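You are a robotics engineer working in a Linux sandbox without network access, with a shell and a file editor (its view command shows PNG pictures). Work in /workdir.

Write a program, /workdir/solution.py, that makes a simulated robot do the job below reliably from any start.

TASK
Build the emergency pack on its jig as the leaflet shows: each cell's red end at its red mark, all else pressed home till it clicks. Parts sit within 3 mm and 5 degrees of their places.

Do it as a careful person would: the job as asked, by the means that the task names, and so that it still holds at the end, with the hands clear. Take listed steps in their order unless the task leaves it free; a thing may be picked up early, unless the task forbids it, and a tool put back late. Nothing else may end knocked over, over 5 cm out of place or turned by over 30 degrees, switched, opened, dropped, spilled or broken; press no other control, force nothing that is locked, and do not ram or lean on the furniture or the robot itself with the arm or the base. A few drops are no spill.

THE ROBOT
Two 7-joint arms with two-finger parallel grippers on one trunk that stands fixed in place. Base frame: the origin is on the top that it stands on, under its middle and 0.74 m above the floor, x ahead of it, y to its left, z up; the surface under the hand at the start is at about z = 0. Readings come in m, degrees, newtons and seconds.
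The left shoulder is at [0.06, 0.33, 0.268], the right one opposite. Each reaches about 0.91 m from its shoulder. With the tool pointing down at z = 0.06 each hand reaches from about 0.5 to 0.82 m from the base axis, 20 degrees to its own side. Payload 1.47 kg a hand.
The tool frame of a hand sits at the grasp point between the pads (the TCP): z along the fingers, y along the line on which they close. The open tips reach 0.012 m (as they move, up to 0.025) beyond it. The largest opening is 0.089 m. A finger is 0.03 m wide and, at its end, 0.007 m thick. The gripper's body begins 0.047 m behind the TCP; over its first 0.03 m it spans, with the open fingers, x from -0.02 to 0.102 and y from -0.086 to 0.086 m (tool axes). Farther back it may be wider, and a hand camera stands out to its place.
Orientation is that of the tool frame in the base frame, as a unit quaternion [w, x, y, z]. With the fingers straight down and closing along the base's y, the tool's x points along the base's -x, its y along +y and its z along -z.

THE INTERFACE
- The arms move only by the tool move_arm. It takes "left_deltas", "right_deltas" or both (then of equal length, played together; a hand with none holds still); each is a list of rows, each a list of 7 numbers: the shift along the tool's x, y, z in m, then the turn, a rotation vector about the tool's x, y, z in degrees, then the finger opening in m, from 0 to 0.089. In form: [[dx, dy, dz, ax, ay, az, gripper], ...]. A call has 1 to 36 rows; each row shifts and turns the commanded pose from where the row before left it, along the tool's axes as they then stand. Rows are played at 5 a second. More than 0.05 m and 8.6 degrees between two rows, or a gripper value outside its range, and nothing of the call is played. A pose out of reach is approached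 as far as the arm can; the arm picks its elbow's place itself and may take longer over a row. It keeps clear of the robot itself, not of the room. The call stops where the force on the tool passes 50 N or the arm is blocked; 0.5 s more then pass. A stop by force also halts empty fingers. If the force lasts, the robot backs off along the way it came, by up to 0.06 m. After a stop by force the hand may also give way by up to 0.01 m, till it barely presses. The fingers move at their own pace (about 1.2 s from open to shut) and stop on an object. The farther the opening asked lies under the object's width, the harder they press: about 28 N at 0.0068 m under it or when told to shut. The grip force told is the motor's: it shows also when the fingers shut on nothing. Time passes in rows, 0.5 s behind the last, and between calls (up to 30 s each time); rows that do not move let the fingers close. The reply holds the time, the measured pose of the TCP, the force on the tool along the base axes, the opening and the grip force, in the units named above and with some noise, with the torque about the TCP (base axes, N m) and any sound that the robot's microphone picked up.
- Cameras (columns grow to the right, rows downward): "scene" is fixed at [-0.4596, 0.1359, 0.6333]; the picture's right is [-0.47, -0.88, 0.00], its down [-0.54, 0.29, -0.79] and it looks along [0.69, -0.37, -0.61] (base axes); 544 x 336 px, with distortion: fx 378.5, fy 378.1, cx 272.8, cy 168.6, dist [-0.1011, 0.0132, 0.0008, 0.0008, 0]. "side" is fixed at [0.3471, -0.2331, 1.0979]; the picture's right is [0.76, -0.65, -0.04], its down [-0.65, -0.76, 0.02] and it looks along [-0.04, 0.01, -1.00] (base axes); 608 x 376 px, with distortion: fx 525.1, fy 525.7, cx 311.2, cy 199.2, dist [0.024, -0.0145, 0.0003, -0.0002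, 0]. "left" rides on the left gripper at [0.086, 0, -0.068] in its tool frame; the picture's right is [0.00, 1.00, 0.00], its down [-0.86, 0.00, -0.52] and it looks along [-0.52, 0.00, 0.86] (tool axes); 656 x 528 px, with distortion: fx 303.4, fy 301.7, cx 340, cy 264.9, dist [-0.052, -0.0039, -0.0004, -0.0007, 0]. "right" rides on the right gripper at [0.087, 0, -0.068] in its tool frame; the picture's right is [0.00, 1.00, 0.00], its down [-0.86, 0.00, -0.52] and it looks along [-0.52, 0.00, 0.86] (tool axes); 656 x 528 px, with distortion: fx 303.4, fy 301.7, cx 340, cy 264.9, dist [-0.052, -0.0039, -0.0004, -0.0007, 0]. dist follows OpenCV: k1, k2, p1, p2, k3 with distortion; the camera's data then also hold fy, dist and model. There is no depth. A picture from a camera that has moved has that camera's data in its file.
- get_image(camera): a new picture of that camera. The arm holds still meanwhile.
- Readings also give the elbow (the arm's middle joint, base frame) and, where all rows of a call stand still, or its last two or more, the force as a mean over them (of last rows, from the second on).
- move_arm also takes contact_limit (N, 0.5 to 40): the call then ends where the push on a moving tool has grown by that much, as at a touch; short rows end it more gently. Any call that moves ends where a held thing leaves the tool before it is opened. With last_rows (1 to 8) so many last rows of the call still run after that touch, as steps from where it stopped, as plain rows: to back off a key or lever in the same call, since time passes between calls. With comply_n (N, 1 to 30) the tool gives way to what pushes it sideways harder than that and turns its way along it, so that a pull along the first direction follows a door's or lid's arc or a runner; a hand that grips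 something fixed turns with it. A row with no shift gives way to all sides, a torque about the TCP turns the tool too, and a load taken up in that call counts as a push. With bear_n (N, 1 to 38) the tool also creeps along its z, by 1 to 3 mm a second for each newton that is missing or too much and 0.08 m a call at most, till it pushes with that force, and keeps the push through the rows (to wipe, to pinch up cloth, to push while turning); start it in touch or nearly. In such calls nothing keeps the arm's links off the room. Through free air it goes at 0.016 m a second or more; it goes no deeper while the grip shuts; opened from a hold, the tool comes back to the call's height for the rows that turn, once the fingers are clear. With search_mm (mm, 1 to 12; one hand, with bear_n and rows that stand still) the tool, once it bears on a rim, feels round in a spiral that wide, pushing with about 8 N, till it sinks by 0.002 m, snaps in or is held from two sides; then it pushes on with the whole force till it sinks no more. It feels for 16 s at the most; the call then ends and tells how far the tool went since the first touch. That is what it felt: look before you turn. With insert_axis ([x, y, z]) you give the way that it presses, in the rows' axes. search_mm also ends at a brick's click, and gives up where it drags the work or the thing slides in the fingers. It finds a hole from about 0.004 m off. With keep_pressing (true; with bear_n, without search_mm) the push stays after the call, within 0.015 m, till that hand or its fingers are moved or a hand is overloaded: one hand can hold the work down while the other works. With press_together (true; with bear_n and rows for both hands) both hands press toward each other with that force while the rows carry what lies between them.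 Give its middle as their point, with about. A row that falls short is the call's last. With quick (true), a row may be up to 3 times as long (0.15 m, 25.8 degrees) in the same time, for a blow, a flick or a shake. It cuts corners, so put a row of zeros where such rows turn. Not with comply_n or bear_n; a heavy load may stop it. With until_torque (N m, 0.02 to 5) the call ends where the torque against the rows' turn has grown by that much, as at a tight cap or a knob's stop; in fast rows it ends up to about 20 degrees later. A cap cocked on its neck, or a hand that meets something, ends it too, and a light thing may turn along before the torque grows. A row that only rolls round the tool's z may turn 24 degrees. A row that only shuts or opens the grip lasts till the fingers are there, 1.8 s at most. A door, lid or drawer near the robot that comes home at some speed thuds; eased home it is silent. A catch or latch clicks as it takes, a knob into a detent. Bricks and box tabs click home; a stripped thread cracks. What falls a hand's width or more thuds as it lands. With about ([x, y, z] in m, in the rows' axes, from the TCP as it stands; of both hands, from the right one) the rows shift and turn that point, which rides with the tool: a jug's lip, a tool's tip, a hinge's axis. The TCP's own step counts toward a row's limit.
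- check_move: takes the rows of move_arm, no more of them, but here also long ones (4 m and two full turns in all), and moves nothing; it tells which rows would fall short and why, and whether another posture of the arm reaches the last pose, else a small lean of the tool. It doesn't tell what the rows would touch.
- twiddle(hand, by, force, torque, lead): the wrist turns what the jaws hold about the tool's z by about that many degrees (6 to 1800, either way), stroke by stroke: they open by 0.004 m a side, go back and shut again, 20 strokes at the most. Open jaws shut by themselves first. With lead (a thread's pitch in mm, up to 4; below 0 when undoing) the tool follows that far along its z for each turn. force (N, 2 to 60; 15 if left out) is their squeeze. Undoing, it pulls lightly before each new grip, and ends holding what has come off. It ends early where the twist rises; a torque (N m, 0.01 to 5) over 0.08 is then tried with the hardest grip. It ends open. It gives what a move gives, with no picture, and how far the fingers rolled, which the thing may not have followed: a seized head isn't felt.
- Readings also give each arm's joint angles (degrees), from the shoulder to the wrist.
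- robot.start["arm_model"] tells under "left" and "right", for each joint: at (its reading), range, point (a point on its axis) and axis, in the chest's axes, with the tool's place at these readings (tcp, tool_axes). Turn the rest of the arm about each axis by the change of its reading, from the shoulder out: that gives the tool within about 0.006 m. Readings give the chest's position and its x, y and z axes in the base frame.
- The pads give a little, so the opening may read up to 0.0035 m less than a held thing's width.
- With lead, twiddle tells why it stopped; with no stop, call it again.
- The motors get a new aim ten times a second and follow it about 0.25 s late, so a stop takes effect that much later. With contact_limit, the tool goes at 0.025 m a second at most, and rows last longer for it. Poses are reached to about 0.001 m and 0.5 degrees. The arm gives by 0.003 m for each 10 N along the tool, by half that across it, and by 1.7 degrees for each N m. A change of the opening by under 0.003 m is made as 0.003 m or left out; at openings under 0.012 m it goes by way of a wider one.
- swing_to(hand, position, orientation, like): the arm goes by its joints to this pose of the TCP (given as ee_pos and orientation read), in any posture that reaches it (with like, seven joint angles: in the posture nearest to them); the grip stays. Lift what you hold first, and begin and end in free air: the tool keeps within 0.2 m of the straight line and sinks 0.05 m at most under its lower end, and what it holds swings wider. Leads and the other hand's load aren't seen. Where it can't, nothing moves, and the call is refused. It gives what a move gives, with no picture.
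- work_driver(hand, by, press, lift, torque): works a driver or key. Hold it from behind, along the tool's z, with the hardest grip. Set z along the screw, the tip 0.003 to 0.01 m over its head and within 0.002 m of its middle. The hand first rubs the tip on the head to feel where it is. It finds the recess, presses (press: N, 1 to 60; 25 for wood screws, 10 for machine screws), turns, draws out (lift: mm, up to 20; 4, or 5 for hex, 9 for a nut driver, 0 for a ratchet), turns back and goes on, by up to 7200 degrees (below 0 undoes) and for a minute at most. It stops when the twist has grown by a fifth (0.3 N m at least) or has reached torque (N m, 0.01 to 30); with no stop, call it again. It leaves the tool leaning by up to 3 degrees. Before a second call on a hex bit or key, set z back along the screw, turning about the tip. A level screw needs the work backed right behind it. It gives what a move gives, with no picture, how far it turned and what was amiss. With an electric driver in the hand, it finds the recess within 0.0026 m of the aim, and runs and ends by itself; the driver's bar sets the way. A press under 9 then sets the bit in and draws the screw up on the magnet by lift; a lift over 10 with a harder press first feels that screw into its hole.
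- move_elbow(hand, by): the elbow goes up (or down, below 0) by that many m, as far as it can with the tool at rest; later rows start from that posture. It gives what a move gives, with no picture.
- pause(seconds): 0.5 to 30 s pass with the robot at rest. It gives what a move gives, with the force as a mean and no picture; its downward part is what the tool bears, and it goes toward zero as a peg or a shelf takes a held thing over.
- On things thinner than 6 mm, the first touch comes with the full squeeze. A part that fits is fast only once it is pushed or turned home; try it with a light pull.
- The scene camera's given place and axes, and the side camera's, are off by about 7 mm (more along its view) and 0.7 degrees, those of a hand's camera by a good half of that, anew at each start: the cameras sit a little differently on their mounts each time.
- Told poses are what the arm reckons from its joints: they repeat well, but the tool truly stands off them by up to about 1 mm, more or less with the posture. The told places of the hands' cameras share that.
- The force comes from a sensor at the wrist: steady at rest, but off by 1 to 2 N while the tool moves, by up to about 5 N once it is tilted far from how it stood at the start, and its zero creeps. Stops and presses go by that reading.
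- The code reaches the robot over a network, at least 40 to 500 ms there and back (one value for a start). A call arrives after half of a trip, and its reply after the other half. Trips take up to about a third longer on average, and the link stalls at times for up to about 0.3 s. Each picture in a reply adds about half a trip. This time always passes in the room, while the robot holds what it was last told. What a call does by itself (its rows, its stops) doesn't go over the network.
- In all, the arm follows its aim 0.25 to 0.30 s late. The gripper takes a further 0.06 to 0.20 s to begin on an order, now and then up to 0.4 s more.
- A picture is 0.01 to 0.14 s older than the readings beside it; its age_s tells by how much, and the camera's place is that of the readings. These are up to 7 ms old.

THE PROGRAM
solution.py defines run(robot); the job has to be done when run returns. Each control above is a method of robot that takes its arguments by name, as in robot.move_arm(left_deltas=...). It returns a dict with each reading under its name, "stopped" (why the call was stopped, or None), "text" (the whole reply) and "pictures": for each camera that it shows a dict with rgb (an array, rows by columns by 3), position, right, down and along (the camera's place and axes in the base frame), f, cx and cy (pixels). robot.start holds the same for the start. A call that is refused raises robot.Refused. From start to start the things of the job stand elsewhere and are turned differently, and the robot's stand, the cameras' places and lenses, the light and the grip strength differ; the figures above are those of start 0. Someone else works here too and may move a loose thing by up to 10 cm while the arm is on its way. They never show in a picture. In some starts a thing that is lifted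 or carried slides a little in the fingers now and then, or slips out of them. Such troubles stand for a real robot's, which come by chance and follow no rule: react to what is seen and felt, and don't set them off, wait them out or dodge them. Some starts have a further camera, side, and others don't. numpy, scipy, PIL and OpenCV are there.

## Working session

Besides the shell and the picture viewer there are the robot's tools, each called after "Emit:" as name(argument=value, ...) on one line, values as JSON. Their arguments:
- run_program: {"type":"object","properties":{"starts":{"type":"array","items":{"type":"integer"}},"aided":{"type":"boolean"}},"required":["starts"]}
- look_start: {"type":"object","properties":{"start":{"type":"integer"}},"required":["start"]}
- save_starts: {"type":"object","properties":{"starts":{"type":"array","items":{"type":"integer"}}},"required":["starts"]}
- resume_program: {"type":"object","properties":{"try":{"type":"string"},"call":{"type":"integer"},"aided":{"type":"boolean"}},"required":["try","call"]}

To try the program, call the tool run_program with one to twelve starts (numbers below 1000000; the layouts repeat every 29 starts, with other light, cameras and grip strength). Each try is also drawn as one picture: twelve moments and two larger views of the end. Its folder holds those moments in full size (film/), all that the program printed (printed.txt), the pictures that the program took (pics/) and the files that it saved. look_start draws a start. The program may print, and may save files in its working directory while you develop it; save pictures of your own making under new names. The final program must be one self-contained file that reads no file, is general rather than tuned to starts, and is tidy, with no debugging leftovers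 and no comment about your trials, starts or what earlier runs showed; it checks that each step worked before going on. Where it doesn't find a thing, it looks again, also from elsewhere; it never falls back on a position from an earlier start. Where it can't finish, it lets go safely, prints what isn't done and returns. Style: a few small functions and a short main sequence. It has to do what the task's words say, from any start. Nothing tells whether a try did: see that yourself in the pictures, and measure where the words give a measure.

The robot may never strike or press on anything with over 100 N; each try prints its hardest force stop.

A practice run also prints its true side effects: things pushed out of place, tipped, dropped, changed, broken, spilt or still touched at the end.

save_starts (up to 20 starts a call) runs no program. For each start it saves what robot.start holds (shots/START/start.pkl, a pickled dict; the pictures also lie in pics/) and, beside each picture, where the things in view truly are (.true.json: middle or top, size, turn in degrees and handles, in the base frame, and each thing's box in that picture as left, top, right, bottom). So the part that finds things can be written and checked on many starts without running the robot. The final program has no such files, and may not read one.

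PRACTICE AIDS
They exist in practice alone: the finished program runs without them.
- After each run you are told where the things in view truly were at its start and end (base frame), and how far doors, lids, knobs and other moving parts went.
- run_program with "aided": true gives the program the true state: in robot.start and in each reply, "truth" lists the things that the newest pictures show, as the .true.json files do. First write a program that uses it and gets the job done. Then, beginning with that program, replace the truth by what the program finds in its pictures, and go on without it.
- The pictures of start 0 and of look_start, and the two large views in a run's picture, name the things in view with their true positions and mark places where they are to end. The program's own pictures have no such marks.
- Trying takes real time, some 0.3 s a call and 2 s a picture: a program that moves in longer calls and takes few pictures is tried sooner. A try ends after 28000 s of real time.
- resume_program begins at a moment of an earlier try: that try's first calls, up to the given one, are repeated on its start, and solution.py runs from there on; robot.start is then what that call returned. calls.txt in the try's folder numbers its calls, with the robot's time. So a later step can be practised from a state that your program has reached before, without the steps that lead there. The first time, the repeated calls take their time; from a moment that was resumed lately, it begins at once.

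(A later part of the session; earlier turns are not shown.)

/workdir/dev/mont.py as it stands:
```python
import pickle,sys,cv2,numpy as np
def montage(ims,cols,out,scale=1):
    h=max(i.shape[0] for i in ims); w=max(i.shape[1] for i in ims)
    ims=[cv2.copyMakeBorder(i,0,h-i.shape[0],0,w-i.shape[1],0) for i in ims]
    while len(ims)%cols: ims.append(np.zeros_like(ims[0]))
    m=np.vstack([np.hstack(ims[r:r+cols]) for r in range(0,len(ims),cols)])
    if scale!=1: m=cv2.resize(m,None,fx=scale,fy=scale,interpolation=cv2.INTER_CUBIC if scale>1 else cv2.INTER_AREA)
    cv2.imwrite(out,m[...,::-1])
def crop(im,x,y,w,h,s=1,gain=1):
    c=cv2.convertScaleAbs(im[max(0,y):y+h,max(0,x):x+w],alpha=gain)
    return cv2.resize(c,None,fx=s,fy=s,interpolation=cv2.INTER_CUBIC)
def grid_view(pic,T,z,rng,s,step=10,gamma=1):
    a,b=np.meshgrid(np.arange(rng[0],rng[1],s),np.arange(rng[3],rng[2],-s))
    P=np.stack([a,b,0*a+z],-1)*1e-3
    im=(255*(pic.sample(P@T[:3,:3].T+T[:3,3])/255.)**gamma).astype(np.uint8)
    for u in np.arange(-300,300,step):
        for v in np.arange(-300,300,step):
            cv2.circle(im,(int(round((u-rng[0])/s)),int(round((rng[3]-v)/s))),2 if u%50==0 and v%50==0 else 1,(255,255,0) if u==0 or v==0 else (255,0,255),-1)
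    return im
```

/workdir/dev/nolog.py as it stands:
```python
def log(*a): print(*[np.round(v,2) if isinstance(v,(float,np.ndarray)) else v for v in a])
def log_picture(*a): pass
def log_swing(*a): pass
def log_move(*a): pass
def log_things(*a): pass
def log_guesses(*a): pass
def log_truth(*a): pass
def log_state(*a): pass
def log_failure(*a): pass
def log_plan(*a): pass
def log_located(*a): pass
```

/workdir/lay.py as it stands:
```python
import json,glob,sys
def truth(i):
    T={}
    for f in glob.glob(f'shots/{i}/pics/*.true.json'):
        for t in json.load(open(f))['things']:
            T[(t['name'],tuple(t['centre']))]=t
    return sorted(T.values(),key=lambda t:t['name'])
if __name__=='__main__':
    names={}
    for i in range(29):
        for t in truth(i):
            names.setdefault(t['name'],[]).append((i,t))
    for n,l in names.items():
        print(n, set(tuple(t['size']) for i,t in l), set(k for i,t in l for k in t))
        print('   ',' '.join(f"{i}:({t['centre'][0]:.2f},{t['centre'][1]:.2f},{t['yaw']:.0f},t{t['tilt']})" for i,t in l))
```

```bash
cd /workdir; cat src/e_bench.py
```

```text
# ---------------------------------------------------------------- the bench

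BENCH = np.array([.64, .43])  # half sizes; the jig is in the middle, partitions stand beyond its +x and +y
SQUARE = .01


def viewpoints(target, distance, pitches):
    """Tool poses all round a target that have it in the free middle of the hand camera's picture."""
    aim = np.array([.0865, 0, -.068]) + distance * np.array([-.36, 0, .93])
    return np.array([shift(*target) @ down(yaw, pitch) @ shift(*-aim) for yaw in range(0, 360, 20) for pitch in pitches])


class Bench:
    """What is known of the bench: the jig, the leaflet, the parts, and which squares have been seen, and seen bare."""

    def __init__(self, robot):
        self.robot, self.clicked = robot, False
        self.arms = [Arm(robot, name, self) for name in ('left', 'right')]
        self.stand = stand_blocks([arm.chain.foot for arm in self.arms])
        self.jig = self.leaflet = None
        self.loose, self.seated, self.failures = [], [], 0
        self.grid = np.stack(np.meshgrid(*[np.arange(SQUARE / 2 - half, half, SQUARE) for half in BENCH], [0]), -1)[:, :, 0]
        self.seen, self.bare = np.zeros((2, *self.grid.shape[:2]), bool)

    @property
    def things(self):
        return [self.jig, *self.seated, *self.loose]

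    @property
    def wanted(self):
        return [kind for kind in KINDS if any(kind is step.kind for step in STEPS[len(self.seated):])]

    def parent(self, step):
        return next(thing for thing in (self.jig, *self.seated) if thing.kind is step.parent)

    def seat(self, step):
        return self.parent(step).pose @ step.seat

    @property
    def squares(self):
        return moved(self.jig.pose, self.grid)

    def under(self, blocks, margin):
        """Which squares lie within a margin of these obstacles."""
        return clearance(balls_at(self.squares), blocks).reshape(self.bare.shape) < margin

    def footprint(self, thing):
        """The squares that become bare when a thing is taken away; a cell leaves its rack behind."""
        return self.under([] if thing.kind is CELL else [thing.block()], .015)

    @property
    def tall(self):
        """What stands up from the bench: the robot's stand and the leaflet with its prop."""
        if self.leaflet is None:
            return self.stand
        sheet, foot = self.leaflet.pose, self.leaflet.pose @ inverse(LEAN)
        return self.stand + [block(sheet @ shift(0, .153, -.038), (.215, .153, .035)),
                             block(sheet @ shift(0, .19, -.035), (.21, .115, .035), .012),
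                             block(foot @ shift(0, .155, .09), (.21, .04, .09), .012)]

    @property
    def fixed(self):
        return self.tall + [block(self.jig.pose @ shift(x=BENCH[0] + 1), (1, 5, 5), .01),
                            block(self.jig.pose @ shift(y=BENCH[1] + 1), (5, 1, 5), .01)]

    def dress(self, picture, taker=None):
        """Tells a picture what is in view, and hides the robot, the leaflet and the room in it."""
        if taker:
            tool = inverse(taker.mount @ taker.correction)
            picture.riders = {Thing(hand_kind(round(taker.width / MM)), taker.pose): tool}
            if taker.load:
                picture.riders[taker.load] = tool @ taker.held
        picture.scene = [self.leaflet, self.jig, *self.seated] if self.leaflet else []
        blocks = [*self.tall]
        for arm in self.arms:
            links = arm.balls(arm.q, arm.opening)[1][0]
            blocks += [block(shift(*b[:3]), (0, 0, 0), b[3]) for b in links] if arm is taker else arm.blocks(arm.q)

        def covered(rays):
            mask = blocked(picture.eye, rays, blocks) | (rays[:, 2] > -.1)
            for thing, local in picture.riders.items():
                mask |= thing.kind.shape.hit(local, rays @ picture.camera[:3, :3])[1] >= 0
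            if self.leaflet:
                ground = picture.eye - rays * picture.eye[2] / np.minimum(rays[:, 2:], -.1)
                mask |= (abs(moved(inverse(self.jig.pose), ground)[:, :2]) > BENCH - .01).any(1)
            return mask

        picture.hide(covered)

    def find_jig(self):
        """Finds the jig, and the leaflet behind it, which tells the jig's ends apart."""
        shots = self.robot.start['pictures']
        for attempt in range(5):
            pictures = [Picture(data) for data in shots.values()]
            for name, picture in zip(shots, pictures):
                self.dress(picture, next((arm for arm in self.arms if arm.name == name), None))
            jigs = [jig for picture in pictures for jig in candidates(picture, JIG, []) if jig.score > .6]
            if jigs:
                self.jig = max(jigs, key=lambda jig: jig.score - .2 * jig.distance)
                if self.find_leaflet(pictures):
                    return
            for arm in self.arms:
                arm.line(raised(arm.pose, .02) @ turn(z=-35 * np.sign(arm.q[6]) * arm.chain.sense), contact_limit=8)
            shots = {name: self.robot.get_image(camera=name)['pictures'][name] for name in shots}
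        raise Trouble('the jig and the leaflet were not found')

    def find_leaflet(self, pictures):
        sheet = np.random.default_rng(0).uniform((-.26, -.05, 0), (.26, .355, 0), (400, 3))
        on_it = np.where((abs(sheet - LEAFLET.shape.middle) < LEAFLET.shape.size / 2)[:, :2].all(1), 1, -1)
        paper = np.zeros(len(COLOURS))
        paper[[CODE['grey'], CODE['bench'], CODE['wall']]] = .5, -1, -1

        def rate(poses):
            points = (poses @ LEAN)[:, None, :3, 3] + sheet @ (poses @ LEAN)[:, :3, :3].transpose(0, 2, 1)
            return sum(paper[picture.colour_at(picture.project(points))] @ on_it for picture in pictures) / len(sheet)

        behind = planar(*np.meshgrid(np.arange(-.2, .21, .03), np.arange(.05, .28, .025), (-8, 0, 8)))
        sides = [self.jig.pose, self.jig.pose @ turn(z=180)]
        (pose, score), side = max(((climb(rate, side @ behind, .02, 5), side) for side in sides), key=lambda s: s[0][1])
        log('leaflet', score, [float(round(climb(rate, side @ behind, .02)[1], 2)) for side in sides])  #dev
        if score > .3:
            leaflet = Thing(LEAFLET, pose @ LEAN)
            leaflet.pose = settle(leaflet, pictures, (8, 5), (5, 5, 0, 0, 0, 2))[0]
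            self.jig.pose, self.leaflet = side, leaflet
        return self.leaflet is not None

    def make_room(self):
        """Folds each arm into a posture, turned away from the work, in which it waits."""
        for arm in self.arms:
            q = np.radians([(yaw, shoulder, 0, elbow, 0, 180 - shoulder - elbow, 0) for yaw in range(-90, 86, 5)
                            for shoulder, elbow in ((-22, 108), (-22, 90), (-8, 75))])
            hands = arm.chain.forward(q)[0][:, :2, 3]
            work, mate = (np.linalg.norm(hands - spot, axis=1) for spot in (self.jig.pose[:2, 3], arm.other.chain.foot))
            worth = np.minimum(work, .55) + np.minimum(mate, .8) - .05 * abs(q[:, 0] - q[work.argmin(), 0]) + .1 * q[:, 3]
            arm.rest = q[np.argmax(worth + 50 * arm.room(q, self.fixed, OPEN))]
        with contextlib.suppress(Trouble):
            self.arms[1].park()
        for arm in self.arms:
            arm.park()

    def look(self, target, distance, arms=None, pitches=(25, 0, -20), wish=lambda sights: 0):
        """Takes a hand camera to where it sees the target; wish is the cost of each direction from the target."""
        for farther, leans in (((1, 1.35), pitches), ((1, 1.5, 2.2), (40, 20, -10, -35, -50, -60))):
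            poses = np.concatenate([viewpoints(target, distance * factor, leans) for factor in farther])
            for arm, posture in self.best_views(target, poses, distance, arms or self.arms, wish)[:4]:
                with contextlib.suppress(Trouble):
                    arm.prepare_grip(OPEN)
                    arm.swing(posture)
                    return arm, arm.picture()
        raise Trouble('no camera can get a view of the place')

    def best_views(self, target, poses, distance, arms, wish):
        """The arms and postures that take these tool poses with a free sight of the target, the best first."""
        sights = poses[:, :3, :3] @ self.arms[0].mount[:3, 3] + poses[:, :3, 3] - target
        lines = target + sights[:, None] * np.linspace(.1, 1, 10)[:, None]
        hidden = clearance(np.concatenate([lines, 0 * lines[..., :1]], 2), self.tall) < 0
        lengths = np.linalg.norm(sights, axis=1)
        options = []
        for arm in arms:
            q, cost = arm.costs(poses, OPEN, self.things, margin=.01)
            cost += wish(sights / lengths[:, None]) + 3 * (lengths / distance - 1) + 9 * hidden
            cost += .12 * abs(q - arm.q).max(1)
            options += [(c, arm, posture) for c, posture in zip(cost, q) if c < 9]
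        return [option[1:] for option in sorted(options, key=lambda option: option[0])]

    def views_of_jig(self):
        """Pictures from all round the jig, each with the arm that took it, its pose and its posture."""
        for arm in self.arms:
            for along, way, pitch in ((-.09, 90, -10), (.09, 90, 20), (.03, 180, 0), (0, 270, 20), (-.03, 0, 10)):
                side = self.jig.pose[:3, :3] @ turn(z=way)[:3, 0]
                with contextlib.suppress(Trouble):
                    picture = self.look(moved(self.jig.pose, (along, 0, 0)), .23, [arm], (pitch, 0, 35),
                                        lambda sights: 2 - 4 * sights @ side)[1]
                    yield picture, arm, arm.pose, arm.q

    def fit_arms(self, views):
        """Finds the jig's exact place and the errors of the joints and the hand cameras; returns how well they fit."""
        rough, taken = self.jig.pose, {arm: [view[0] for view in views if view[1] is arm] for _, arm, _, _ in views}

        def assume(x):
            self.jig.pose = rough @ nudge(x)
            for arm, own in zip(self.arms, x[6:].reshape(2, -1)):
                arm.correction, arm.errors = nudge(own), np.radians(own[6:])
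            for picture, arm, pose, q in views:
                picture.camera = arm.true(pose, q) @ arm.mount @ arm.correction
            return ([inverse(view[0].camera) @ self.jig.pose for view in views]
                    + [inverse(arm.mount @ arm.correction) for arm in taken])

        x, support = adjust([(view[0], self.jig) for view in views] + [(blend(taken[arm]), FINGERS) for arm in taken],
                            assume, (5, 5, 0, 0, 0, 2, *2 * (3, 3, 6, .35, .35, .35, *7 * [.03])), (16, 10, 5, 3, 2, 2))
        assume(x)
        log('calibrated', x[:6], x[6:19], x[19:], support)  #dev
        return support

    def calibrate(self):
        """Checks the arms and their cameras against the jig, and takes in what else those pictures show."""
        views = list(self.views_of_jig())
        pictures = [view[0] for view in views]
        if len(pictures) < 3:
            raise Trouble('the hand cameras could not get round the jig')
        self.jig.pose = settle(self.jig, pictures, (40, 30, 20), (20, 20, 0, 0, 0, 4))[0]
        if self.fit_arms(views) < .4:
            raise Trouble('the cameras could not be checked against the jig')
        pose, support = settle(self.leaflet, pictures, (30, 20, 10, 4), (15, 15, 0, 0, 0, 4))
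        log('leaflet', inverse(self.leaflet.pose @ inverse(LEAN)) @ pose[:, 3] * 1e3, support)  #dev
        if support > .25:
            self.leaflet.pose = pose
        for picture in pictures:
            self.update(picture)

    def update(self, picture):
        """Takes in the loose parts that a picture shows, and forgets those that it shows to be gone."""
        squares = self.squares
        colours = picture.colour_at(picture.project(squares))
        near = np.linalg.norm(squares - picture.eye, axis=2) < .5
        self.seen |= near & (colours != CODE['hidden'])
        self.bare |= near & (colours == CODE['bench'])
        for thing in list(self.loose):
            colours = picture.colour_at(picture.project(moved(thing.pose, thing.kind.shape.skin[0])))
            if np.mean(colours == CODE['bench']) > .7 and np.linalg.norm(thing.middle - picture.eye) < .4:
                self.loose.remove(thing)
        for thing in detect(picture, self.wanted, [self.jig, *self.seated]):
            rivals = [other for other in self.loose if overlap(thing, other)]
            if thing.merit > .2 and all(thing.merit > other.merit for other in rivals):
                self.loose = [other for other in self.loose if other not in rivals] + [thing]
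        log_things(self)  #dev

    def explore(self, near):
        """Looks at a stretch of the bench near a point that has not been seen yet, if there is one."""
        squares = self.squares
        feet = np.min([np.linalg.norm(squares[..., :2] - arm.chain.foot, axis=2) for arm in self.arms], 0)
        unseen = ~self.seen & (feet < .9) & ~self.under(self.tall, .015) & (abs(self.grid[..., :2]) < BENCH - .02).all(2)
        unseen &= ~self.under([block(self.leaflet.pose @ inverse(LEAN) @ shift(y=.5), (.23, .45, 1))], 0)
        worth = cv2.blur(unseen.astype(float), (21, 21)) * unseen
        if worth.max() < .02:
            return False
        target = squares[np.unravel_index(np.argmax(worth * np.exp(-np.linalg.norm(squares - near, axis=2) / .15)), feet.shape)]
        self.seen |= np.linalg.norm(squares - target, axis=2) < .04
        with contextlib.suppress(Trouble):
            self.update(self.look(target, .3, pitches=(10, -5, -20))[1])
        return True

    def openness(self, spots, points, thing):
        """How far the points, taken to each of the spots, stay from anything but bare bench and this thing."""
        free = self.bare | self.footprint(thing)
        free &= ~self.under([other.block() for other in self.things if other is not thing] + self.tall, .006)
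        distance = (cv2.distanceTransform(np.pad(free, 1).astype(np.uint8), cv2.DIST_L2, 5) - .5) * SQUARE
        local = inverse(self.jig.pose) @ spots
        places = points @ local[:, :2, :3].transpose(0, 2, 1) + local[:, None, :2, 3]
        return sample(distance, (places + BENCH) / SQUARE + .5).min(1)

    def suspects(self, kind):
        """The loose things that may be of a kind, the likeliest first; small ones are easily mistaken from afar."""
        return sorted((thing for thing in self.loose if thing.kind is kind or kind.small and thing.kind.small
                       and not thing.sure and FAMILY[thing.kind.mark] == FAMILY[kind.mark]),
                      key=lambda thing: -thing.score - (thing.kind is kind) - thing.sure - 3 * thing.stray)

    def survey(self):
        """Looks over the bench until there is something for each step."""
        for _ in range(10):
            alikes = [(kind.small and FAMILY[kind.mark]) or kind.name for kind, _, _ in STEPS]
            found = [(t.kind.small and FAMILY[t.kind.mark]) or t.kind.name for t in self.loose if t.score > .65]
            if all(found.count(key) >= alikes.count(key) for key in alikes) or not self.explore(self.jig.middle):
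                return

    def close_look(self, thing):
        """A picture of a thing from near by; of a small one aslant, so that its sides show."""
        others = [other.block() for other in self.things if other is not thing]

        def wish(sights):
            screened = clearance(balls_at(thing.middle + .015 * sights), others) < .012
            return thing.kind.small * (5 * np.maximum(0, sights[:, 2] - .7) + 2 * screened)

        return self.look(thing.middle, .09 + .4 * thing.kind.shape.size.max(), pitches=(25, 5, -20), wish=wish)[1]

    def examine(self, thing):
        """Looks closely at a thing until it is clear what it is and how it lies; None if it is not there."""
        expected, picture = thing, self.close_look(thing)
        self.update(picture)
        near = [other for other in self.suspects(thing.kind) if np.linalg.norm(other.middle - thing.middle) < .02]
        if not near:
            return None
        thing, pictures = near[0], [picture]
        if thing.kind.small:
            kinds = [kind for kind in self.wanted if kind.small and FAMILY[kind.mark] == FAMILY[thing.kind.mark]]
            while True:
                best, second, *_ = guesses = identify(kinds, pictures, thing.middle, expected)
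                log_guesses(guesses)  #dev
                if best.score > second.score + .15 or len(pictures) == 3:
                    break
                pictures.append(self.look(best.middle, .1, wish=lambda sights: 3 - 4 * np.max(
                    [-sights @ guess.pose[:3, 2] for guess in (best, second)], 0))[1])
            thing.kind, thing.pose = best.kind, best.pose
        thing.sure = True
        return thing

    def look_round(self, place, distance):
        """Three pictures of a place from different sides."""
        pictures, sides = [], []
        for _ in range(3):
            pictures.append(self.look(place, distance, wish=lambda sights: sum(3 * (sights @ s) ** 4 for s in sides))[1])
            sides.append((pictures[-1].eye - place) / np.linalg.norm(pictures[-1].eye - place))
        return pictures

    def rummage(self, step, place):
        """Looks for a part near a place, however it may lie; returns it if it is astray on or against other things."""
        for second in (False, True):
            pictures = self.look_round(place, .14 + .3 * step.kind.shape.size.max())
            for picture in pictures:
                picture.scene += [other for other in self.loose if other.score > .7]
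            thing = locate(step.kind, pictures, self.seat(step))
            if thing is None:
                for picture in pictures:
                    self.update(picture)
                return None
            others = [other.block() for other in (self.leaflet, *self.things) if other.score > .6]
            thing.stray = (clearance(balls_at(moved(thing.pose, step.kind.shape.frame())), others).min() < 8 * MM
                           or thing.corners[:, 2].min() > 5 * MM or not step.kind.small and thing.pose[2, 2] < .995)
            if second or not thing.stray or np.linalg.norm((thing.middle - place)[:2]) < .035:
                self.loose.append(thing)
                return thing if thing.stray else None
            place = thing.middle

    def follow_up(self, step, suspect, thorough):
        """The part that a suspect turns out to be, or None."""
        self.loose.remove(suspect)
        with contextlib.suppress(Trouble):
            thing = None if suspect.stray or thorough else self.examine(suspect)
            if thing is None and (suspect.stray or suspect.score > .8 and suspect.kind is step.kind):
                return self.rummage(step, suspect.middle)
            return thing
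        return None

    def find(self, step):
        """The loose part for a step, freshly examined."""
        last, rounds = self.jig.middle, 0
        for looks in range(40):
            thing = next(iter(self.suspects(step.kind)), None)
            if thing:
                last = last if looks else thing.middle
                thing = self.follow_up(step, thing, not looks and self.failures % 4 == 3)
            elif not rounds or not self.explore(last):
                if rounds == 2:
                    break
                thing = self.rummage(step, self.jig.middle) if rounds else None
                self.seen[:], rounds = False, rounds + 1
            if thing and thing.kind is step.kind:
                return thing
        raise Trouble(f'no {step.kind.name} was found')
```

```bash
cd /workdir; cat src/c_kin.py src/d_arm.py
```

```text
# ---------------------------------------------------------------- kinematics and clearance

class Chain:
    """The kinematics of one arm, for many postures at once."""

    def __init__(self, model, chest):
        self.at, self.limits = np.radians(model['at']), np.radians(model['range'])
        self.points = np.array(model['point']) + chest
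        self.axes = np.array(model['axis']) / np.linalg.norm(model['axis'], axis=1)[:, None]
        self.skews = np.array([np.cross(np.eye(3), a) for a in self.axes])
        self.tcp = np.array(model['tcp']) + chest
        self.tool = Rotation.from_matrix(np.transpose(model['tool_axes'])).as_matrix()
        self.foot, self.sense = self.points[0, :2], np.sign(self.axes[0, 2])

    def forward(self, q):
        """Tool poses, joint places and joint axes."""
        angles = np.atleast_2d(q) - self.at
        R, t, places, axes = np.eye(3), np.zeros((len(angles), 3)), [], []
        for a, point, axis, K in zip(angles.T[..., None, None], self.points, self.axes, self.skews):
            places.append(R @ point + t)
            R = R @ (np.eye(3) + np.sin(a) * K + (1 - np.cos(a)) * (K @ K))
            axes.append(R @ axis)
            t = places[-1] - R @ point
        T = np.tile(np.eye(4), (len(angles), 1, 1))
        T[:, :3, :3], T[:, :3, 3] = R @ self.tool, R @ self.tcp + t
        return T, np.stack(places, 1), np.stack(axes, 1)

    def plain_posture(self, T):
        """A first guess for each pose, with the elbow up."""
        azimuth = np.arctan2(*(T[:, :2, 3] - .25 * T[:, :2, 2] - self.foot).T[::-1])
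        roll = (np.arctan2(-T[:, 0, 1], T[:, 1, 1]) - azimuth) % (2 * np.pi) - np.pi
        q = np.tile(np.radians([0, 10, 0, 120, 0, 50, 0]), (len(T), 1))
        q[:, 0], q[:, 6] = self.sense * azimuth, -self.sense * roll
        return q

    def solve(self, T, near=None):
        """Joint angles for the poses T, and which of them are reached."""
        T = np.reshape(T, (-1, 4, 4))
        q = self.plain_posture(T) if near is None else np.zeros((len(T), 7)) + near
        for step in range(40 if near is None else 14):
            now, places, axes = self.forward(q)
            twist = Rotation.from_matrix(T[:, :3, :3] @ now[:, :3, :3].transpose(0, 2, 1)).as_rotvec()
            error = np.c_[T[:, :3, 3] - now[:, :3, 3], .2 * twist]
            J = np.concatenate([np.cross(axes, now[:, None, :3, 3] - places), .2 * axes], 2)
            weight, aim = np.zeros_like(q), np.clip(q, -2.5, 2.5)
            if near is None and step < 32:
                weight[:, 2], aim[:, 2], weight[:, 6] = 1e-5, 0, 1e-4 * (abs(q[:, 6]) > 2.5)
            H = J @ J.transpose(0, 2, 1) + np.eye(7) * (weight[:, None] + (1e-3 if step < 6 else 3e-5))
            dq = np.linalg.solve(H, J @ error[..., None] + (weight * (aim - q))[..., None])[..., 0]
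            dq /= np.maximum(1, abs(dq).max(1) / .3)[:, None]
            q = np.clip(q + dq, self.limits[:, 0] + .05, self.limits[:, 1] - .05)
        return q, np.linalg.norm(error, axis=1) < 3e-4

    def strain(self, q):
        """How awkward postures are: joints near their ends, a twisted or straight elbow, a reach behind the pole."""
        room = np.minimum(q - self.limits[:, 0], self.limits[:, 1] - q)
        wanted = np.radians([20, 20, 20, 12, 20, 20, 40])
        return (3 * (np.maximum(0, 1 - room / wanted) ** 2).sum(1) + q[:, 2] ** 2 + 2 * np.maximum(0, .8 - q[:, 3])
                + 4 * np.maximum(0, q[:, 0] - 1.7))


def tip_reach(opening):
    """How far the fingertips stand beyond the TCP at an opening."""
    return np.sqrt(.05 ** 2 - (opening / 2 - .011) ** 2) - .0253


def hand_balls(opening):
    """The hand as balls (x, y, z, radius) in the tool frame."""
    half, tip = opening / 2 / MM, tip_reach(opening) / MM
    side = [(x, half + y, tip - z, 0) for x in (-15, 15) for y in (0, 6.5) for z in (0, 28)]
    side += [(x, half + 3.25, tip - 3.25, 3.25) for x in np.linspace(-11.75, 11.75, 6)]
    side += [(x, half + 3.25, tip - z, 3.25) for x in (-11.75, 11.75) for z in (8, 13, 18, 23)]
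    side += [(x, half + 8, tip - z, 4) for x in (-5, 5) for z in (10, 17, 24)]
    side += [(0, half + 9, tip - 46, 15), (0, half + 24, tip - 60, 14), (0, 41 + .72 * half, -42 - .55 * half, 15),
             (0, 30, -66, 28), (0, 22, -100, 34), (-44, 7, -90, 17), (-44, 7, -107, 17)]
    middle = [(0, 0, -66, 27), (0, 0, -135, 44), (0, 10, -170, 47), (0, 0, -215, 44), (0, 0, -255, 44),
              (95, 0, -81, 20), (72, 0, -99, 10), (52, 0, -112, 10)]
    return np.array(side + [(x, -y, z, r) for x, y, z, r in side] + middle) * MM


@functools.cache
def hand_kind(millimetres):
    """The hand as its camera sees it: the pads exactly, the rest generously."""
    half, tip = millimetres / 2, tip_reach(millimetres * MM) / MM
    pad = [(x * side, half + y, tip - z) for side in (-1, 1) for y in (0, 6.5) for x, z in ((13, 0), (15, 2), (15, 39))]
    links = [(x * side, y, z) for side in (-1, 1) for x, y, z in (
        (9, half + 5, tip - 6), (9, half + 13, tip - 6), (17, half + 1, tip - 36), (17, half + 24, tip - 36),
        (17, half - 8, tip - 55), (22, 0, -50), (22, 62 + .72 * half, -45))]
    pieces = [(colour, np.multiply(points, (1, side, 1))) for colour, points in (('black', pad), ('hidden', links))
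              for side in (-1, 1)]
    return Kind('hand', 'black', [box('hidden', (-30, 34), (-70, 70), (-130, -44)), *pieces])


# The ends of the open fingers before a light ground, in the tool frame.
FINGERS = Thing(Kind('fingers', 'black', [
    patch('white', (-900, 900), (-900, 900), 100), box('hidden', (-30, 34), (-90, 90), (-60, -32)),
    *[box('black', x, np.multiply(side, y), (-40, z)) for side in (-1, 1) for x, y, z in (
        ((-13, 15), (46.4, 52.05), 11.35), ((-14.25, 12), (44.35, 47), 11.3), ((-9, 9), (47, 57.5), 0))]]), np.eye(4))


def arm_balls(places, axes):
    """The arm as balls, from its joint places and axes: (postures, balls, 4). The first five are its upper part."""
    shoulder, elbow, wrist = places[:, 1], places[:, 3], places[:, 5]
    upper, fore = places[:, 2] - shoulder, axes[:, 4] * ((elbow - wrist) * axes[:, 4]).sum(1, keepdims=True)
    aside = axes * np.sign(axes[0, 0, 2])  # the arms are mirror images of each other
    centres = [shoulder + s * upper + out * aside[:, 1] for s, out in ((0, .065), (.3, .06), (.3, 0), (.55, 0), (.8, 0))]
    centres += [elbow - out * aside[:, 3] for out in (0, .065)]
    centres += [wrist + s * fore - out * aside[:, 3] for s, out in ((.9, .065), (.85, 0), (.68, 0), (.51, 0))]
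    centres += [wrist + s * fore - out * aside[:, 5] for s, out in ((.34, .015), (.17, .045), (0, .045), (0, 0))]
    return np.pad(np.stack(centres, 1), ((0, 0), (0, 0), (0, 1)), constant_values=.056)


Block = collections.namedtuple('Block', 'into half rounding middle extent')


def block(T, half, rounding=0.):
    """An obstacle: a box of these half sizes at T, grown by a radius."""
    return Block(inverse(T), np.array(half, float), rounding, T[:3, 3], abs(T[:3, :3]) @ half + rounding)


TOP = block(shift(z=-1), (5, 5, 1))
CLUTTER = block(shift(z=-.975), (5, 5, 1))  # the layer in which a part may lie unseen


def balls_at(points):
    """Points as single balls without a radius."""
    return np.pad(np.reshape(points, (-1, 1, 3)), ((0, 0), (0, 0), (0, 1)))


def clearance(balls, blocks, ample=.04):
    """The least distance between the balls of each posture and the obstacles, as far as it is under ample."""
    least = np.full(len(balls), ample)
    low, high = (balls[..., :3] - balls[..., 3:]).min(1) - ample, (balls[..., :3] + balls[..., 3:]).max(1) + ample
    for into, half, rounding, middle, extent in blocks:
        near = ((low < middle + extent) & (high > middle - extent)).all(1)
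        if near.any():
            d = abs(moved(into, balls[near, :, :3])) - half
            distance = np.linalg.norm(np.maximum(d, 0), axis=2) + np.minimum(d.max(2), 0)
            least[near] = np.minimum(least[near], (distance - balls[near, :, 3]).min(1) - rounding)
    return least


def blocked(eye, rays, blocks):
    """Which unit rays from a point meet an obstacle."""
    met = np.zeros(len(rays), bool)
    for into, half, rounding, *_ in blocks:
        start, ways = moved(into, eye), rays @ into[:3, :3].T
        if half[:2].any():
            met |= crosses(start, ways, -half - .006, half + .006)
        else:
            passing = start[2] - ways[:, 2] * (ways[:, :2] @ start[:2]) / (1.000001 - ways[:, 2] ** 2)
            toward = np.clip(passing, -half[2], half[2])[:, None] * (0, 0, 1) - start
            met |= (ways * toward).sum(1) > np.sqrt(np.maximum((toward ** 2).sum(1) - (.85 * rounding) ** 2, 0))
    return met


def stand_blocks(feet):
    """The robot's fixed pieces: the camera pole and the feet of the arms."""
    blocks = [block(shift(z=.02), (0, 0, .02), .057), block(shift(-.02, 0, .1), (.085, .018, .005), .009),
              block(shift(-.077, 0, .1), (0, 0, 0), .043), block(shift(-.08, 0, .41) @ turn(y=-14), (0, 0, .32), .022)]
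    for x, y in feet:
        blocks += [block(shift(x, y, .14), (0, 0, .14), .063), block(shift(x - .07, y, .04), (.02, .015, .01), .015)]
    return blocks


# ---------------------------------------------------------------- the arms

OPEN = .089
SLACK = .012  # how much wider than a part the fingers are opened


class Arm:
    """One arm with its gripper and camera. While it holds a thing, held is that thing's pose in the tool frame.

    The camera sits off its mount by correction, and the joints stand off their readings by errors.
    """

    def __init__(self, robot, name, bench):
        self.robot, self.name, self.bench = robot, name, bench
        self.chain = Chain(robot.start['arm_model'][name], np.array(robot.start['chest position']))
        self.opening, self.rest, self.correction, self.errors = OPEN, None, np.eye(4), np.zeros(7)
        self.load = self.held = self.holding = None
        self.trail, self.refused = [], []
        self.read(robot.start)
        self.aim = self.pose
        self.mount = inverse(self.pose) @ Picture(robot.start['pictures'][name]).camera

    def true(self, pose, q):
        """Where the tool truly is when it is told to be at a pose, in a posture."""
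        true, told = self.chain.forward([q + self.errors, q])[0]
        return true @ inverse(told) @ pose

    def read(self, reply):
        w, x, y, z = reply[self.name + '_orientation']
        told, self.q = shift(*reply[self.name + '_ee_pos']), np.radians(reply[self.name + '_joint angles'])
        told[:3, :3] = Rotation.from_quat([x, y, z, w]).as_matrix()
        self.pose = self.true(told, self.q)
        self.width, self.squeeze = reply[self.name + '_opening'], reply[self.name + '_grasp_force']
        self.force = np.array(reply[self.name + '_ft_force'])  #dev
        self.bench.clicked |= any(sound in str(reply.get('heard')) for sound in ('snap', 'click'))
        return reply

    def check_load(self):
        if self.load and (self.width < self.holding[0] - 4 * MM or self.squeeze < .2 * self.holding[1]):
            thing, self.load = self.load, None
            thing.pose, thing.stray = self.pose @ self.held, True
            thing.pose[2, 3] = .01
            self.bench.loose.append(thing)
            raise Trouble(f'the {thing.kind.name} slipped out of the fingers')

    def above(self, tool):
        return self.pose[2, 3] - tool[2, 3]

    @property
    def other(self):
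        return next(arm for arm in self.bench.arms if arm is not self)

    @property
    def parked(self):
        return abs(self.q - self.rest).max() < .3

    def picture(self):
        picture = Picture(self.robot.get_image(camera=self.name)['pictures'][self.name])
        self.pose = self.true(picture.camera @ inverse(self.mount), self.q)
        picture.camera = self.pose @ self.mount @ self.correction
        self.bench.dress(picture, self)
        log_picture(self, picture)  #dev
        return picture

    def balls(self, q, opening, points=np.zeros((0, 3))):
        """The hand, with further points in its frame, and the links as balls in the base frame, for each posture."""
        T, places, axes = self.chain.forward(q)
        hand = np.r_[hand_balls(opening), np.c_[points, np.zeros(len(points))]]
        centres = hand[:, :3] @ T[:, :3, :3].transpose(0, 2, 1) + T[:, None, :3, 3]
        hand = np.concatenate([centres, np.broadcast_to(hand[:, 3:], centres.shape[:2] + (1,))], 2)
        return hand, arm_balls(places, axes)

    def blocks(self, q):
        """The arm in a posture as obstacles."""
        balls = np.concatenate(self.balls(q, self.opening), 1)[0]
        return [block(shift(*ball[:3]), (0, 0, 0), ball[3] + .022) for ball in balls if ball[3] > .014]

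    def obstacles(self):
        return [CLUTTER, *self.bench.fixed, *self.other.blocks(self.other.q), *[t.block() for t in self.bench.things]]

    def room(self, q, blocks, opening, points=np.zeros((0, 3))):
        """The clearance of postures from obstacles and from the arm's own upper part; links need less than the hand."""
        hand, links = self.balls(q, opening, points)
        own = np.linalg.norm(hand[:, :, None, :3] - links[:, None, :5, :3], axis=3) - hand[:, :, 3:] - .05
        return np.min([own.min((1, 2)), clearance(hand, blocks), 2.5 * clearance(links[:, 4:], blocks, .016)], 0)

    def costs(self, poses, opening, things, lift=0., margin=0.):
        """Postures this high over tool poses, and how awkward each pose is: infinitely, if it cannot be taken.

        After failures the costs are shuffled a little, so that the next attempt goes another way.
        """
        low, ok = self.chain.solve(poses)
        q, cost = low.copy(), np.full(len(low), np.inf)
        if lift and ok.any():
            q[ok], ok[ok.copy()] = self.chain.solve(raised(np.asarray(poses)[ok], lift), low[ok])
        if ok.any():
            blocks = self.bench.fixed + self.other.blocks(self.other.rest)
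            fixed = np.min([self.room(each[ok], blocks, opening) for each in ([low, q] if lift else [q])], 0)
            pieces = [piece for thing in things for piece in thing.pieces()]
            near = np.min([self.room(low[ok], pieces, width) for width in (opening, max(0, opening - SLACK))], 0)
            tight = 1.5 * np.maximum(0, 1 - fixed / .04) ** 2 + 2.5 * np.maximum(0, 1 - near / .005) ** 2
            free = (fixed > .006) & (np.minimum(near, self.room(low[ok], [TOP], opening)) > margin)
            cost[ok] = np.where(free, self.chain.strain(low[ok]) + tight, np.inf)
        for posture in self.refused:
            cost += 5 * (abs(q - posture)[:, :6].max(1) < .2)
        luck = np.random.default_rng(self.bench.failures).random(len(q)) * min(self.bench.failures, 3) / 2
        return q, cost + luck + .3 * self.parked

    def waypoints(self, ends):
        """Postures for a swing to go by: with the hand drawn back from either end, then folded ones at random."""
        for q, T in zip(ends, self.chain.forward(ends)[0]):
            outward = np.r_[T[:2, 3] - self.chain.foot, .1]
            ways = np.array([(0, 0, 1), -T[:3, 2], outward / np.linalg.norm(outward)])
            postures, ok = self.chain.solve([shift(*way * far) @ T for far in (.05, .12) for way in ways], q)
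            yield from postures[ok]
        random = np.random.default_rng(self.bench.failures)
        for spread in np.linspace(0, 1, 100):
            q = ends[0] + (ends[1] - ends[0]) * random.choice([0, 1, random.random()], 7)
            shoulder, elbow = np.radians([-15, 125]) + spread * random.uniform(-.6, .6, 2)
            yield np.array([np.clip(q[0] + q[2] + spread * random.uniform(-.9, .9), -3, 3), shoulder, 0, elbow, 0,
                            np.pi - elbow - shoulder, q[6]])

    def route(self, goal):
        """Postures that lead to the goal posture through free air, if need be back the way the arm came; or None."""
        return self.search(goal, []) or self.trail and self.search(goal, self.trail[:-13:-1]) or None

    def search(self, goal, back):
        """Grows paths from the goal and from here, given the postures of a way back, until two of them meet."""
        blocks = self.obstacles()
        points = moved(self.held, self.load.kind.shape.frame(count=7)) if self.load else np.zeros((0, 3))
        ends = np.array([self.q, goal])
        least = self.room(ends, blocks, self.opening, points) - .003

        def advance(a, b):
            q = np.linspace(a, b, int(abs(b - a).max() / .06) + 2)
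            wanted = np.minimum(.025, (least + .015 * abs(q[:, None] - ends).max(2)).min(1))
            free = self.room(q, blocks, self.opening, points) > wanted
            return b if free.all() else q[max(0, free.argmin() - 3)]

        def grow(tree, q):
            path = min(tree, key=lambda path: np.linalg.norm((path[-1] - q)[:6]) + .05 * len(path))
            path = [*path, advance(path[-1], q)]
            if abs(path[-1] - path[-2]).max() > .05:
                tree.append(path)
            return path

        def shortened(path):
            skip = next((i for i in range(len(path) - 1, 1, -1) if advance(path[0], path[i]) is path[i]), 1)
            return [path[skip], *shortened(path[skip:])] if len(path) > 1 else []

        trees = [[ends[0], *back[:count]] for count in range(len(back) + 1)], [[ends[1]]]
        for q in itertools.chain([goal], self.waypoints(ends)):
            for side in (1, -1):
                path = grow(trees[::side][0], q)
                rest = grow(trees[::side][1], path[-1])
                if rest[-1] is path[-1]:
                    return shortened((path + rest[-2::-1])[::side])
        return None

    def swing(self, goal):
        """Goes by the joints to a posture, once the other arm is out of the way."""
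        if goal is not self.rest:
            self.other.park()
        path = self.route(goal)
        if path is None:
            raise Trouble(f'the {self.name} arm has no free way')
        for station in path:
            self.trail.append(self.q)
            for q in np.linspace(self.q, station, int(abs(station - self.q)[0] / 1.1) + 2)[1:]:
                if abs(q - self.q).max() > .002:
                    self.swing_once(q)

    def swing_once(self, q):
        T = self.chain.forward(q)[0][0]
        x, y, z, w = Rotation.from_matrix(T[:3, :3]).as_quat().tolist()
        try:
            reply = self.read(self.robot.swing_to(hand=self.name, position=T[:3, 3].tolist(), orientation=[w, x, y, z],
                                                  like=np.degrees(q).tolist()))
        except self.robot.Refused as refusal:
            log('REFUSED', refusal, np.degrees(self.q), np.degrees(q))  #dev
            if abs(q - self.q).max() < .25:
                self.refused.append(q)
                raise Trouble(f'the {self.name} arm was refused: {refusal}')
            self.swing_once((self.q + q) / 2)
            return self.swing_once(q)
        self.aim = self.pose if reply['stopped'] else self.true(T, self.q)
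        log_swing(self, q, reply)  #dev
        self.check_load()
        if reply['stopped']:
            raise Trouble(f'the {self.name} arm was stopped: {reply["stopped"]}')

    def park(self):
        if not self.parked:
            self.swing(self.rest)

    def play(self, rows, **options):
        reply = self.read(self.robot.move_arm(**{self.name + '_deltas': rows}, **options))
        for row in rows:
            self.aim = self.aim @ shift(*row[:3]) @ turn(*row[3:6])
        log_move(self, rows, options, reply)  #dev
        if reply['stopped'] or 'bear_n' in options:
            self.aim = self.pose
        self.check_load()
        return reply

    def line(self, goal, step=.015, **options):
        """Goes straight to a pose, in rows of about this length."""
        far, angle = gap(self.aim, goal)
        count = min(36, int(max(far / step, angle / 4)) + 1)
        twist = rotation_vector(inverse(self.aim) @ goal) / count
        way = (goal[:3, 3] - self.aim[:3, 3]) / count
        return self.play([[*((self.aim @ turn(*twist * i))[:3, :3].T @ way).tolist(), *twist.tolist(), self.opening]
                          for i in range(count)], **options)

    def rise(self, height, **options):
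        return self.line(raised(self.aim, height), **options)

    def stay(self, rows=1, **options):
        return self.play([[0, 0, 0, 0, 0, 0, self.opening]] * rows, **options)

    def bear(self, force, rows=8, **options):
        """Presses straight down with a force, giving way sideways."""
        axis = -self.pose[2, :3]
        return self.play([[*(axis * .05 * MM).tolist(), 0, 0, 0, self.opening]] * rows, bear_n=force, comply_n=2,
                         insert_axis=axis.tolist(), **options)

    def grip(self, opening):
        if opening != self.opening:
            self.opening = float(opening)
            self.stay()

    def prepare_grip(self, opening):
        """Sets the opening of the empty hand, after drawing it back if the fingers have no room for that."""
        if opening != self.opening:
            blocks, widths = self.obstacles(), np.linspace(self.opening, opening, 4)
            for q in itertools.chain([self.q], self.waypoints([self.q, self.q])):
                if min(self.room(q, blocks, width)[0] for width in widths) > .005:
                    self.swing(q)
                    break
            self.grip(opening)
```

```bash
cd /workdir; ls runs/031_start47 runs/031_start47/*/ | head -70; cut -c1-250 runs/031_start47/calls.txt; cat runs/031_start47/printed.txt; cat dev/lib.py
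```

```text
runs/031_start47:
calls.txt
dev.pkl
film
film.png
log.txt
pics
printed.txt
solution.py

runs/031_start47/film/:
00_0s.png
01_8s.png
02_8s.png
03_14s.png
04_19s.png
05_19s.png
06_24s.png
07_24s.png
08_34s.png
09_40s.png
10_40s.png
11_40s.png

runs/031_start47/pics/:
000_left.json
000_left.png
000_right.json
000_right.png
000_scene.json
000_scene.png
000_side.json
000_side.png
018_right.json
018_right.png
021_right.json
021_right.png
023_right.json
023_right.png
026_right.json
026_right.png
1 2.8 s swing_to
2 4.6 s swing_to
3 8.2 s swing_to
4 11.2 s swing_to
5 12.5 s swing_to
6 13.6 s swing_to
7 14.7 s swing_to
8 15.9 s swing_to
9 17.2 s swing_to
10 18.2 s swing_to
11 19.4 s swing_to
12 20.6 s swing_to
13 22.9 s swing_to
14 24.4 s swing_to
15 24.5 s get_image
16 26.8 s swing_to
17 26.9 s get_image
18 28.8 s swing_to
19 28.9 s get_image
20 33.7 s swing_to
21 33.8 s get_image
22 36.0 s swing_to
23 37.7 s swing_to
24 40.1 s swing_to
Stopped: the cameras could not be checked against the jig. Not fitted: case, board, fuse, relay, green terminal, orange terminal, cord grip, cord grip, cell, cell, cell, lid, cover, lens, button
calls 24 t 40.1 cpu 3
import sys,pickle,time,glob,json,os; sys.path.insert(0,'/workdir/dev'); sys.path.insert(0,'/workdir')
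from mont import *
import lay
for f in sorted(glob.glob('/workdir/src/*.py')): exec(compile(open(f).read(),f,'exec'))
def paint(pic): return (PALETTE[pic.classes]).astype(np.uint8)
def draw(im,pic,thing,col=(255,0,255),s=1,off=(0,0)):
    L=inverse(pic.camera)@thing.pose; pts,n,ch=outline(pic,thing,L)
    for p in pic.pixels(moved(L,pts)): cv2.circle(im,tuple(int(v) for v in np.round(((p-off+.5)*s-.5)*16)),12,col,-1,cv2.LINE_AA,4)
    return im
def zoom(pic,things,s=3,pad=20,gamma=1,around=None):
    px=np.concatenate([pic.project(moved(t.pose,t.kind.shape.frame())) for t in (around or things)])
    lo=np.clip(px.min(0)-pad,0,600).astype(int); hi=np.clip(px.max(0)+pad,10,700).astype(int)
    im=cv2.resize((255*(pic.rgb[lo[1]:hi[1],lo[0]:hi[0]].clip(0,255)/255)**gamma).astype(np.uint8),None,fx=s,fy=s,interpolation=cv2.INTER_CUBIC)
    for t,c in zip(things,[(255,0,255),(0,255,255),(255,255,0)]*9): draw(im,pic,t,c,s,lo)
    return im
exec(open('/workdir/dev/nolog.py').read())
class Fake:
    class Refused(Exception): pass
    def __init__(s,i): s.start=pickle.load(open(f'/workdir/shots/{i}/start.pkl','rb'))
def true_jig(i):
    cells=[t for t in lay.truth(i) if 'cell' in t['name']]
    return shift(*np.mean([t['centre'] for t in cells],0)[:2])@turn(z=cells[0]['yaw'])@shift(-.255,.11)
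def true_leaflet(i):
    t=[t for t in lay.truth(i) if 'leaf' in t['name']][0]
    return shift(*t['centre'][:2])@turn(z=t['yaw'])@shift(y=-.0965)
class Sim(Fake):
    """kinematics only"""
    def __init__(s,i): Fake.__init__(s,i); s.state={k:v for k,v in s.start.items() if k!='pictures'}; s.state['stopped']=None; s.n=0
    def put(s,hand,q):
        T=s.bench.arms[hand=='right'].chain.forward(q)[0][0]; x,y,z,w=Rotation.from_matrix(T[:3,:3]).as_quat()
        s.state.update({hand+'_ee_pos':T[:3,3],hand+'_orientation':[w,x,y,z],hand+'_joint angles':np.degrees(q)}); return s.state
    def swing_to(s,hand,position,orientation,like): s.n+=1; return s.put(hand,np.radians(like))
    def move_arm(s,left_deltas=None,right_deltas=None,**k):
        hand='left' if left_deltas else 'right'; a=s.bench.arms[hand=='right']; T=a.pose
        for r in left_deltas or right_deltas: T=T@shift(*r[:3])@turn(*r[3:6])
        s.state[hand+'_opening']=r[6]
        return s.put(hand,a.chain.solve(T,a.q)[0][0])
def sim_bench(i):
    r=Sim(i); r.bench=B=Bench(r); return B
KEY={'case':CASE,'board':BOARD,'fuse':FUSE,'relay':RELAY,'green lamp':GREEN,'orange':ORANGE,'cord':CORD,'cell':CELL,'lid':LID,'cover':COVER,'lens':LENS,'button':BUTTON}
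def kind_of(n): return next((k for s,k in KEY.items() if s in n),None)
def true_bench(i,rng=None):
    B=sim_bench(i); B.jig=Thing(JIG,true_jig(i)); B.leaflet=Thing(LEAFLET,true_leaflet(i)@LEAN); B.make_room()
    for t in lay.truth(i):
        k=kind_of(t['name'])
        if k:
            rest=k.rests[1 if k is FUSE else 2 if k in(GREEN,ORANGE,CORD) else 0]
            B.loose.append(Thing(k,shift(*t['centre'][:2])@turn(z=t['yaw']+(rng.integers(4)*90 if rng and k.socket else 0))@rest))
    sq=B.squares; balls=np.c_[sq.reshape(-1,3),np.zeros(B.bare.size)][:,None]
    B.bare=(clearance(balls,[t.block() for t in B.things]+B.tall).reshape(B.bare.shape)>.01)&(abs(B.grid[...,0])<.5)&(abs(B.grid[...,1]+.05)<.3); B.seen[:]=True
    return B
_h={}; _src=open('/workdir/dev/hooks.py').read(); exec(_src[:_src.index('LOG =')]+_src[_src.index('def pack('):_src.index('def log_picture(')])
class Run:
    def __init__(s,r,st='*'):
        s.dir=glob.glob(f'/workdir/runs/{int(r):03d}_start{st}')[0]; s.D=pickle.load(open(s.dir+'/dev.pkl','rb'))
        s.files=[f for f in sorted(glob.glob(s.dir+'/pics/*.png')) if not os.path.basename(f).startswith('000')]
        s.files.sort(key=lambda f:int(os.path.basename(f).split('_')[0])); s.files=s.files[-len(s.D['pics']):]
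        s.calls=[p['call'] for p in s.D['pics']]
    def data(s,call):
        f=s.files[s.calls.index(call)]; d=json.load(open(f[:-4]+'.json')); d['rgb']=cv2.imread(f)[...,::-1].copy(); return d
    def get(s,call,dress=True):
        st=s.D['pics'][s.calls.index(call)]; B=restore(None,st); arm=B.arms[st['arm']=='right']
        B.seen,B.bare=np.zeros((2,*B.grid.shape[:2]),bool)
        pic=Picture(s.data(call)); pic.told=pic.camera; pic.camera=arm.pose@arm.mount@arm.correction
        if dress: B.dress(pic,arm)
        return B,arm,pic
def full(pic,things,s=1):
    im=cv2.resize(pic.rgb.clip(0,255).astype(np.uint8),None,fx=s,fy=s,interpolation=cv2.INTER_CUBIC)
    for t,c in zip(things,[(255,0,255),(0,255,255),(255,255,0)]*9): draw(im,pic,t,c,s)
    return im
```

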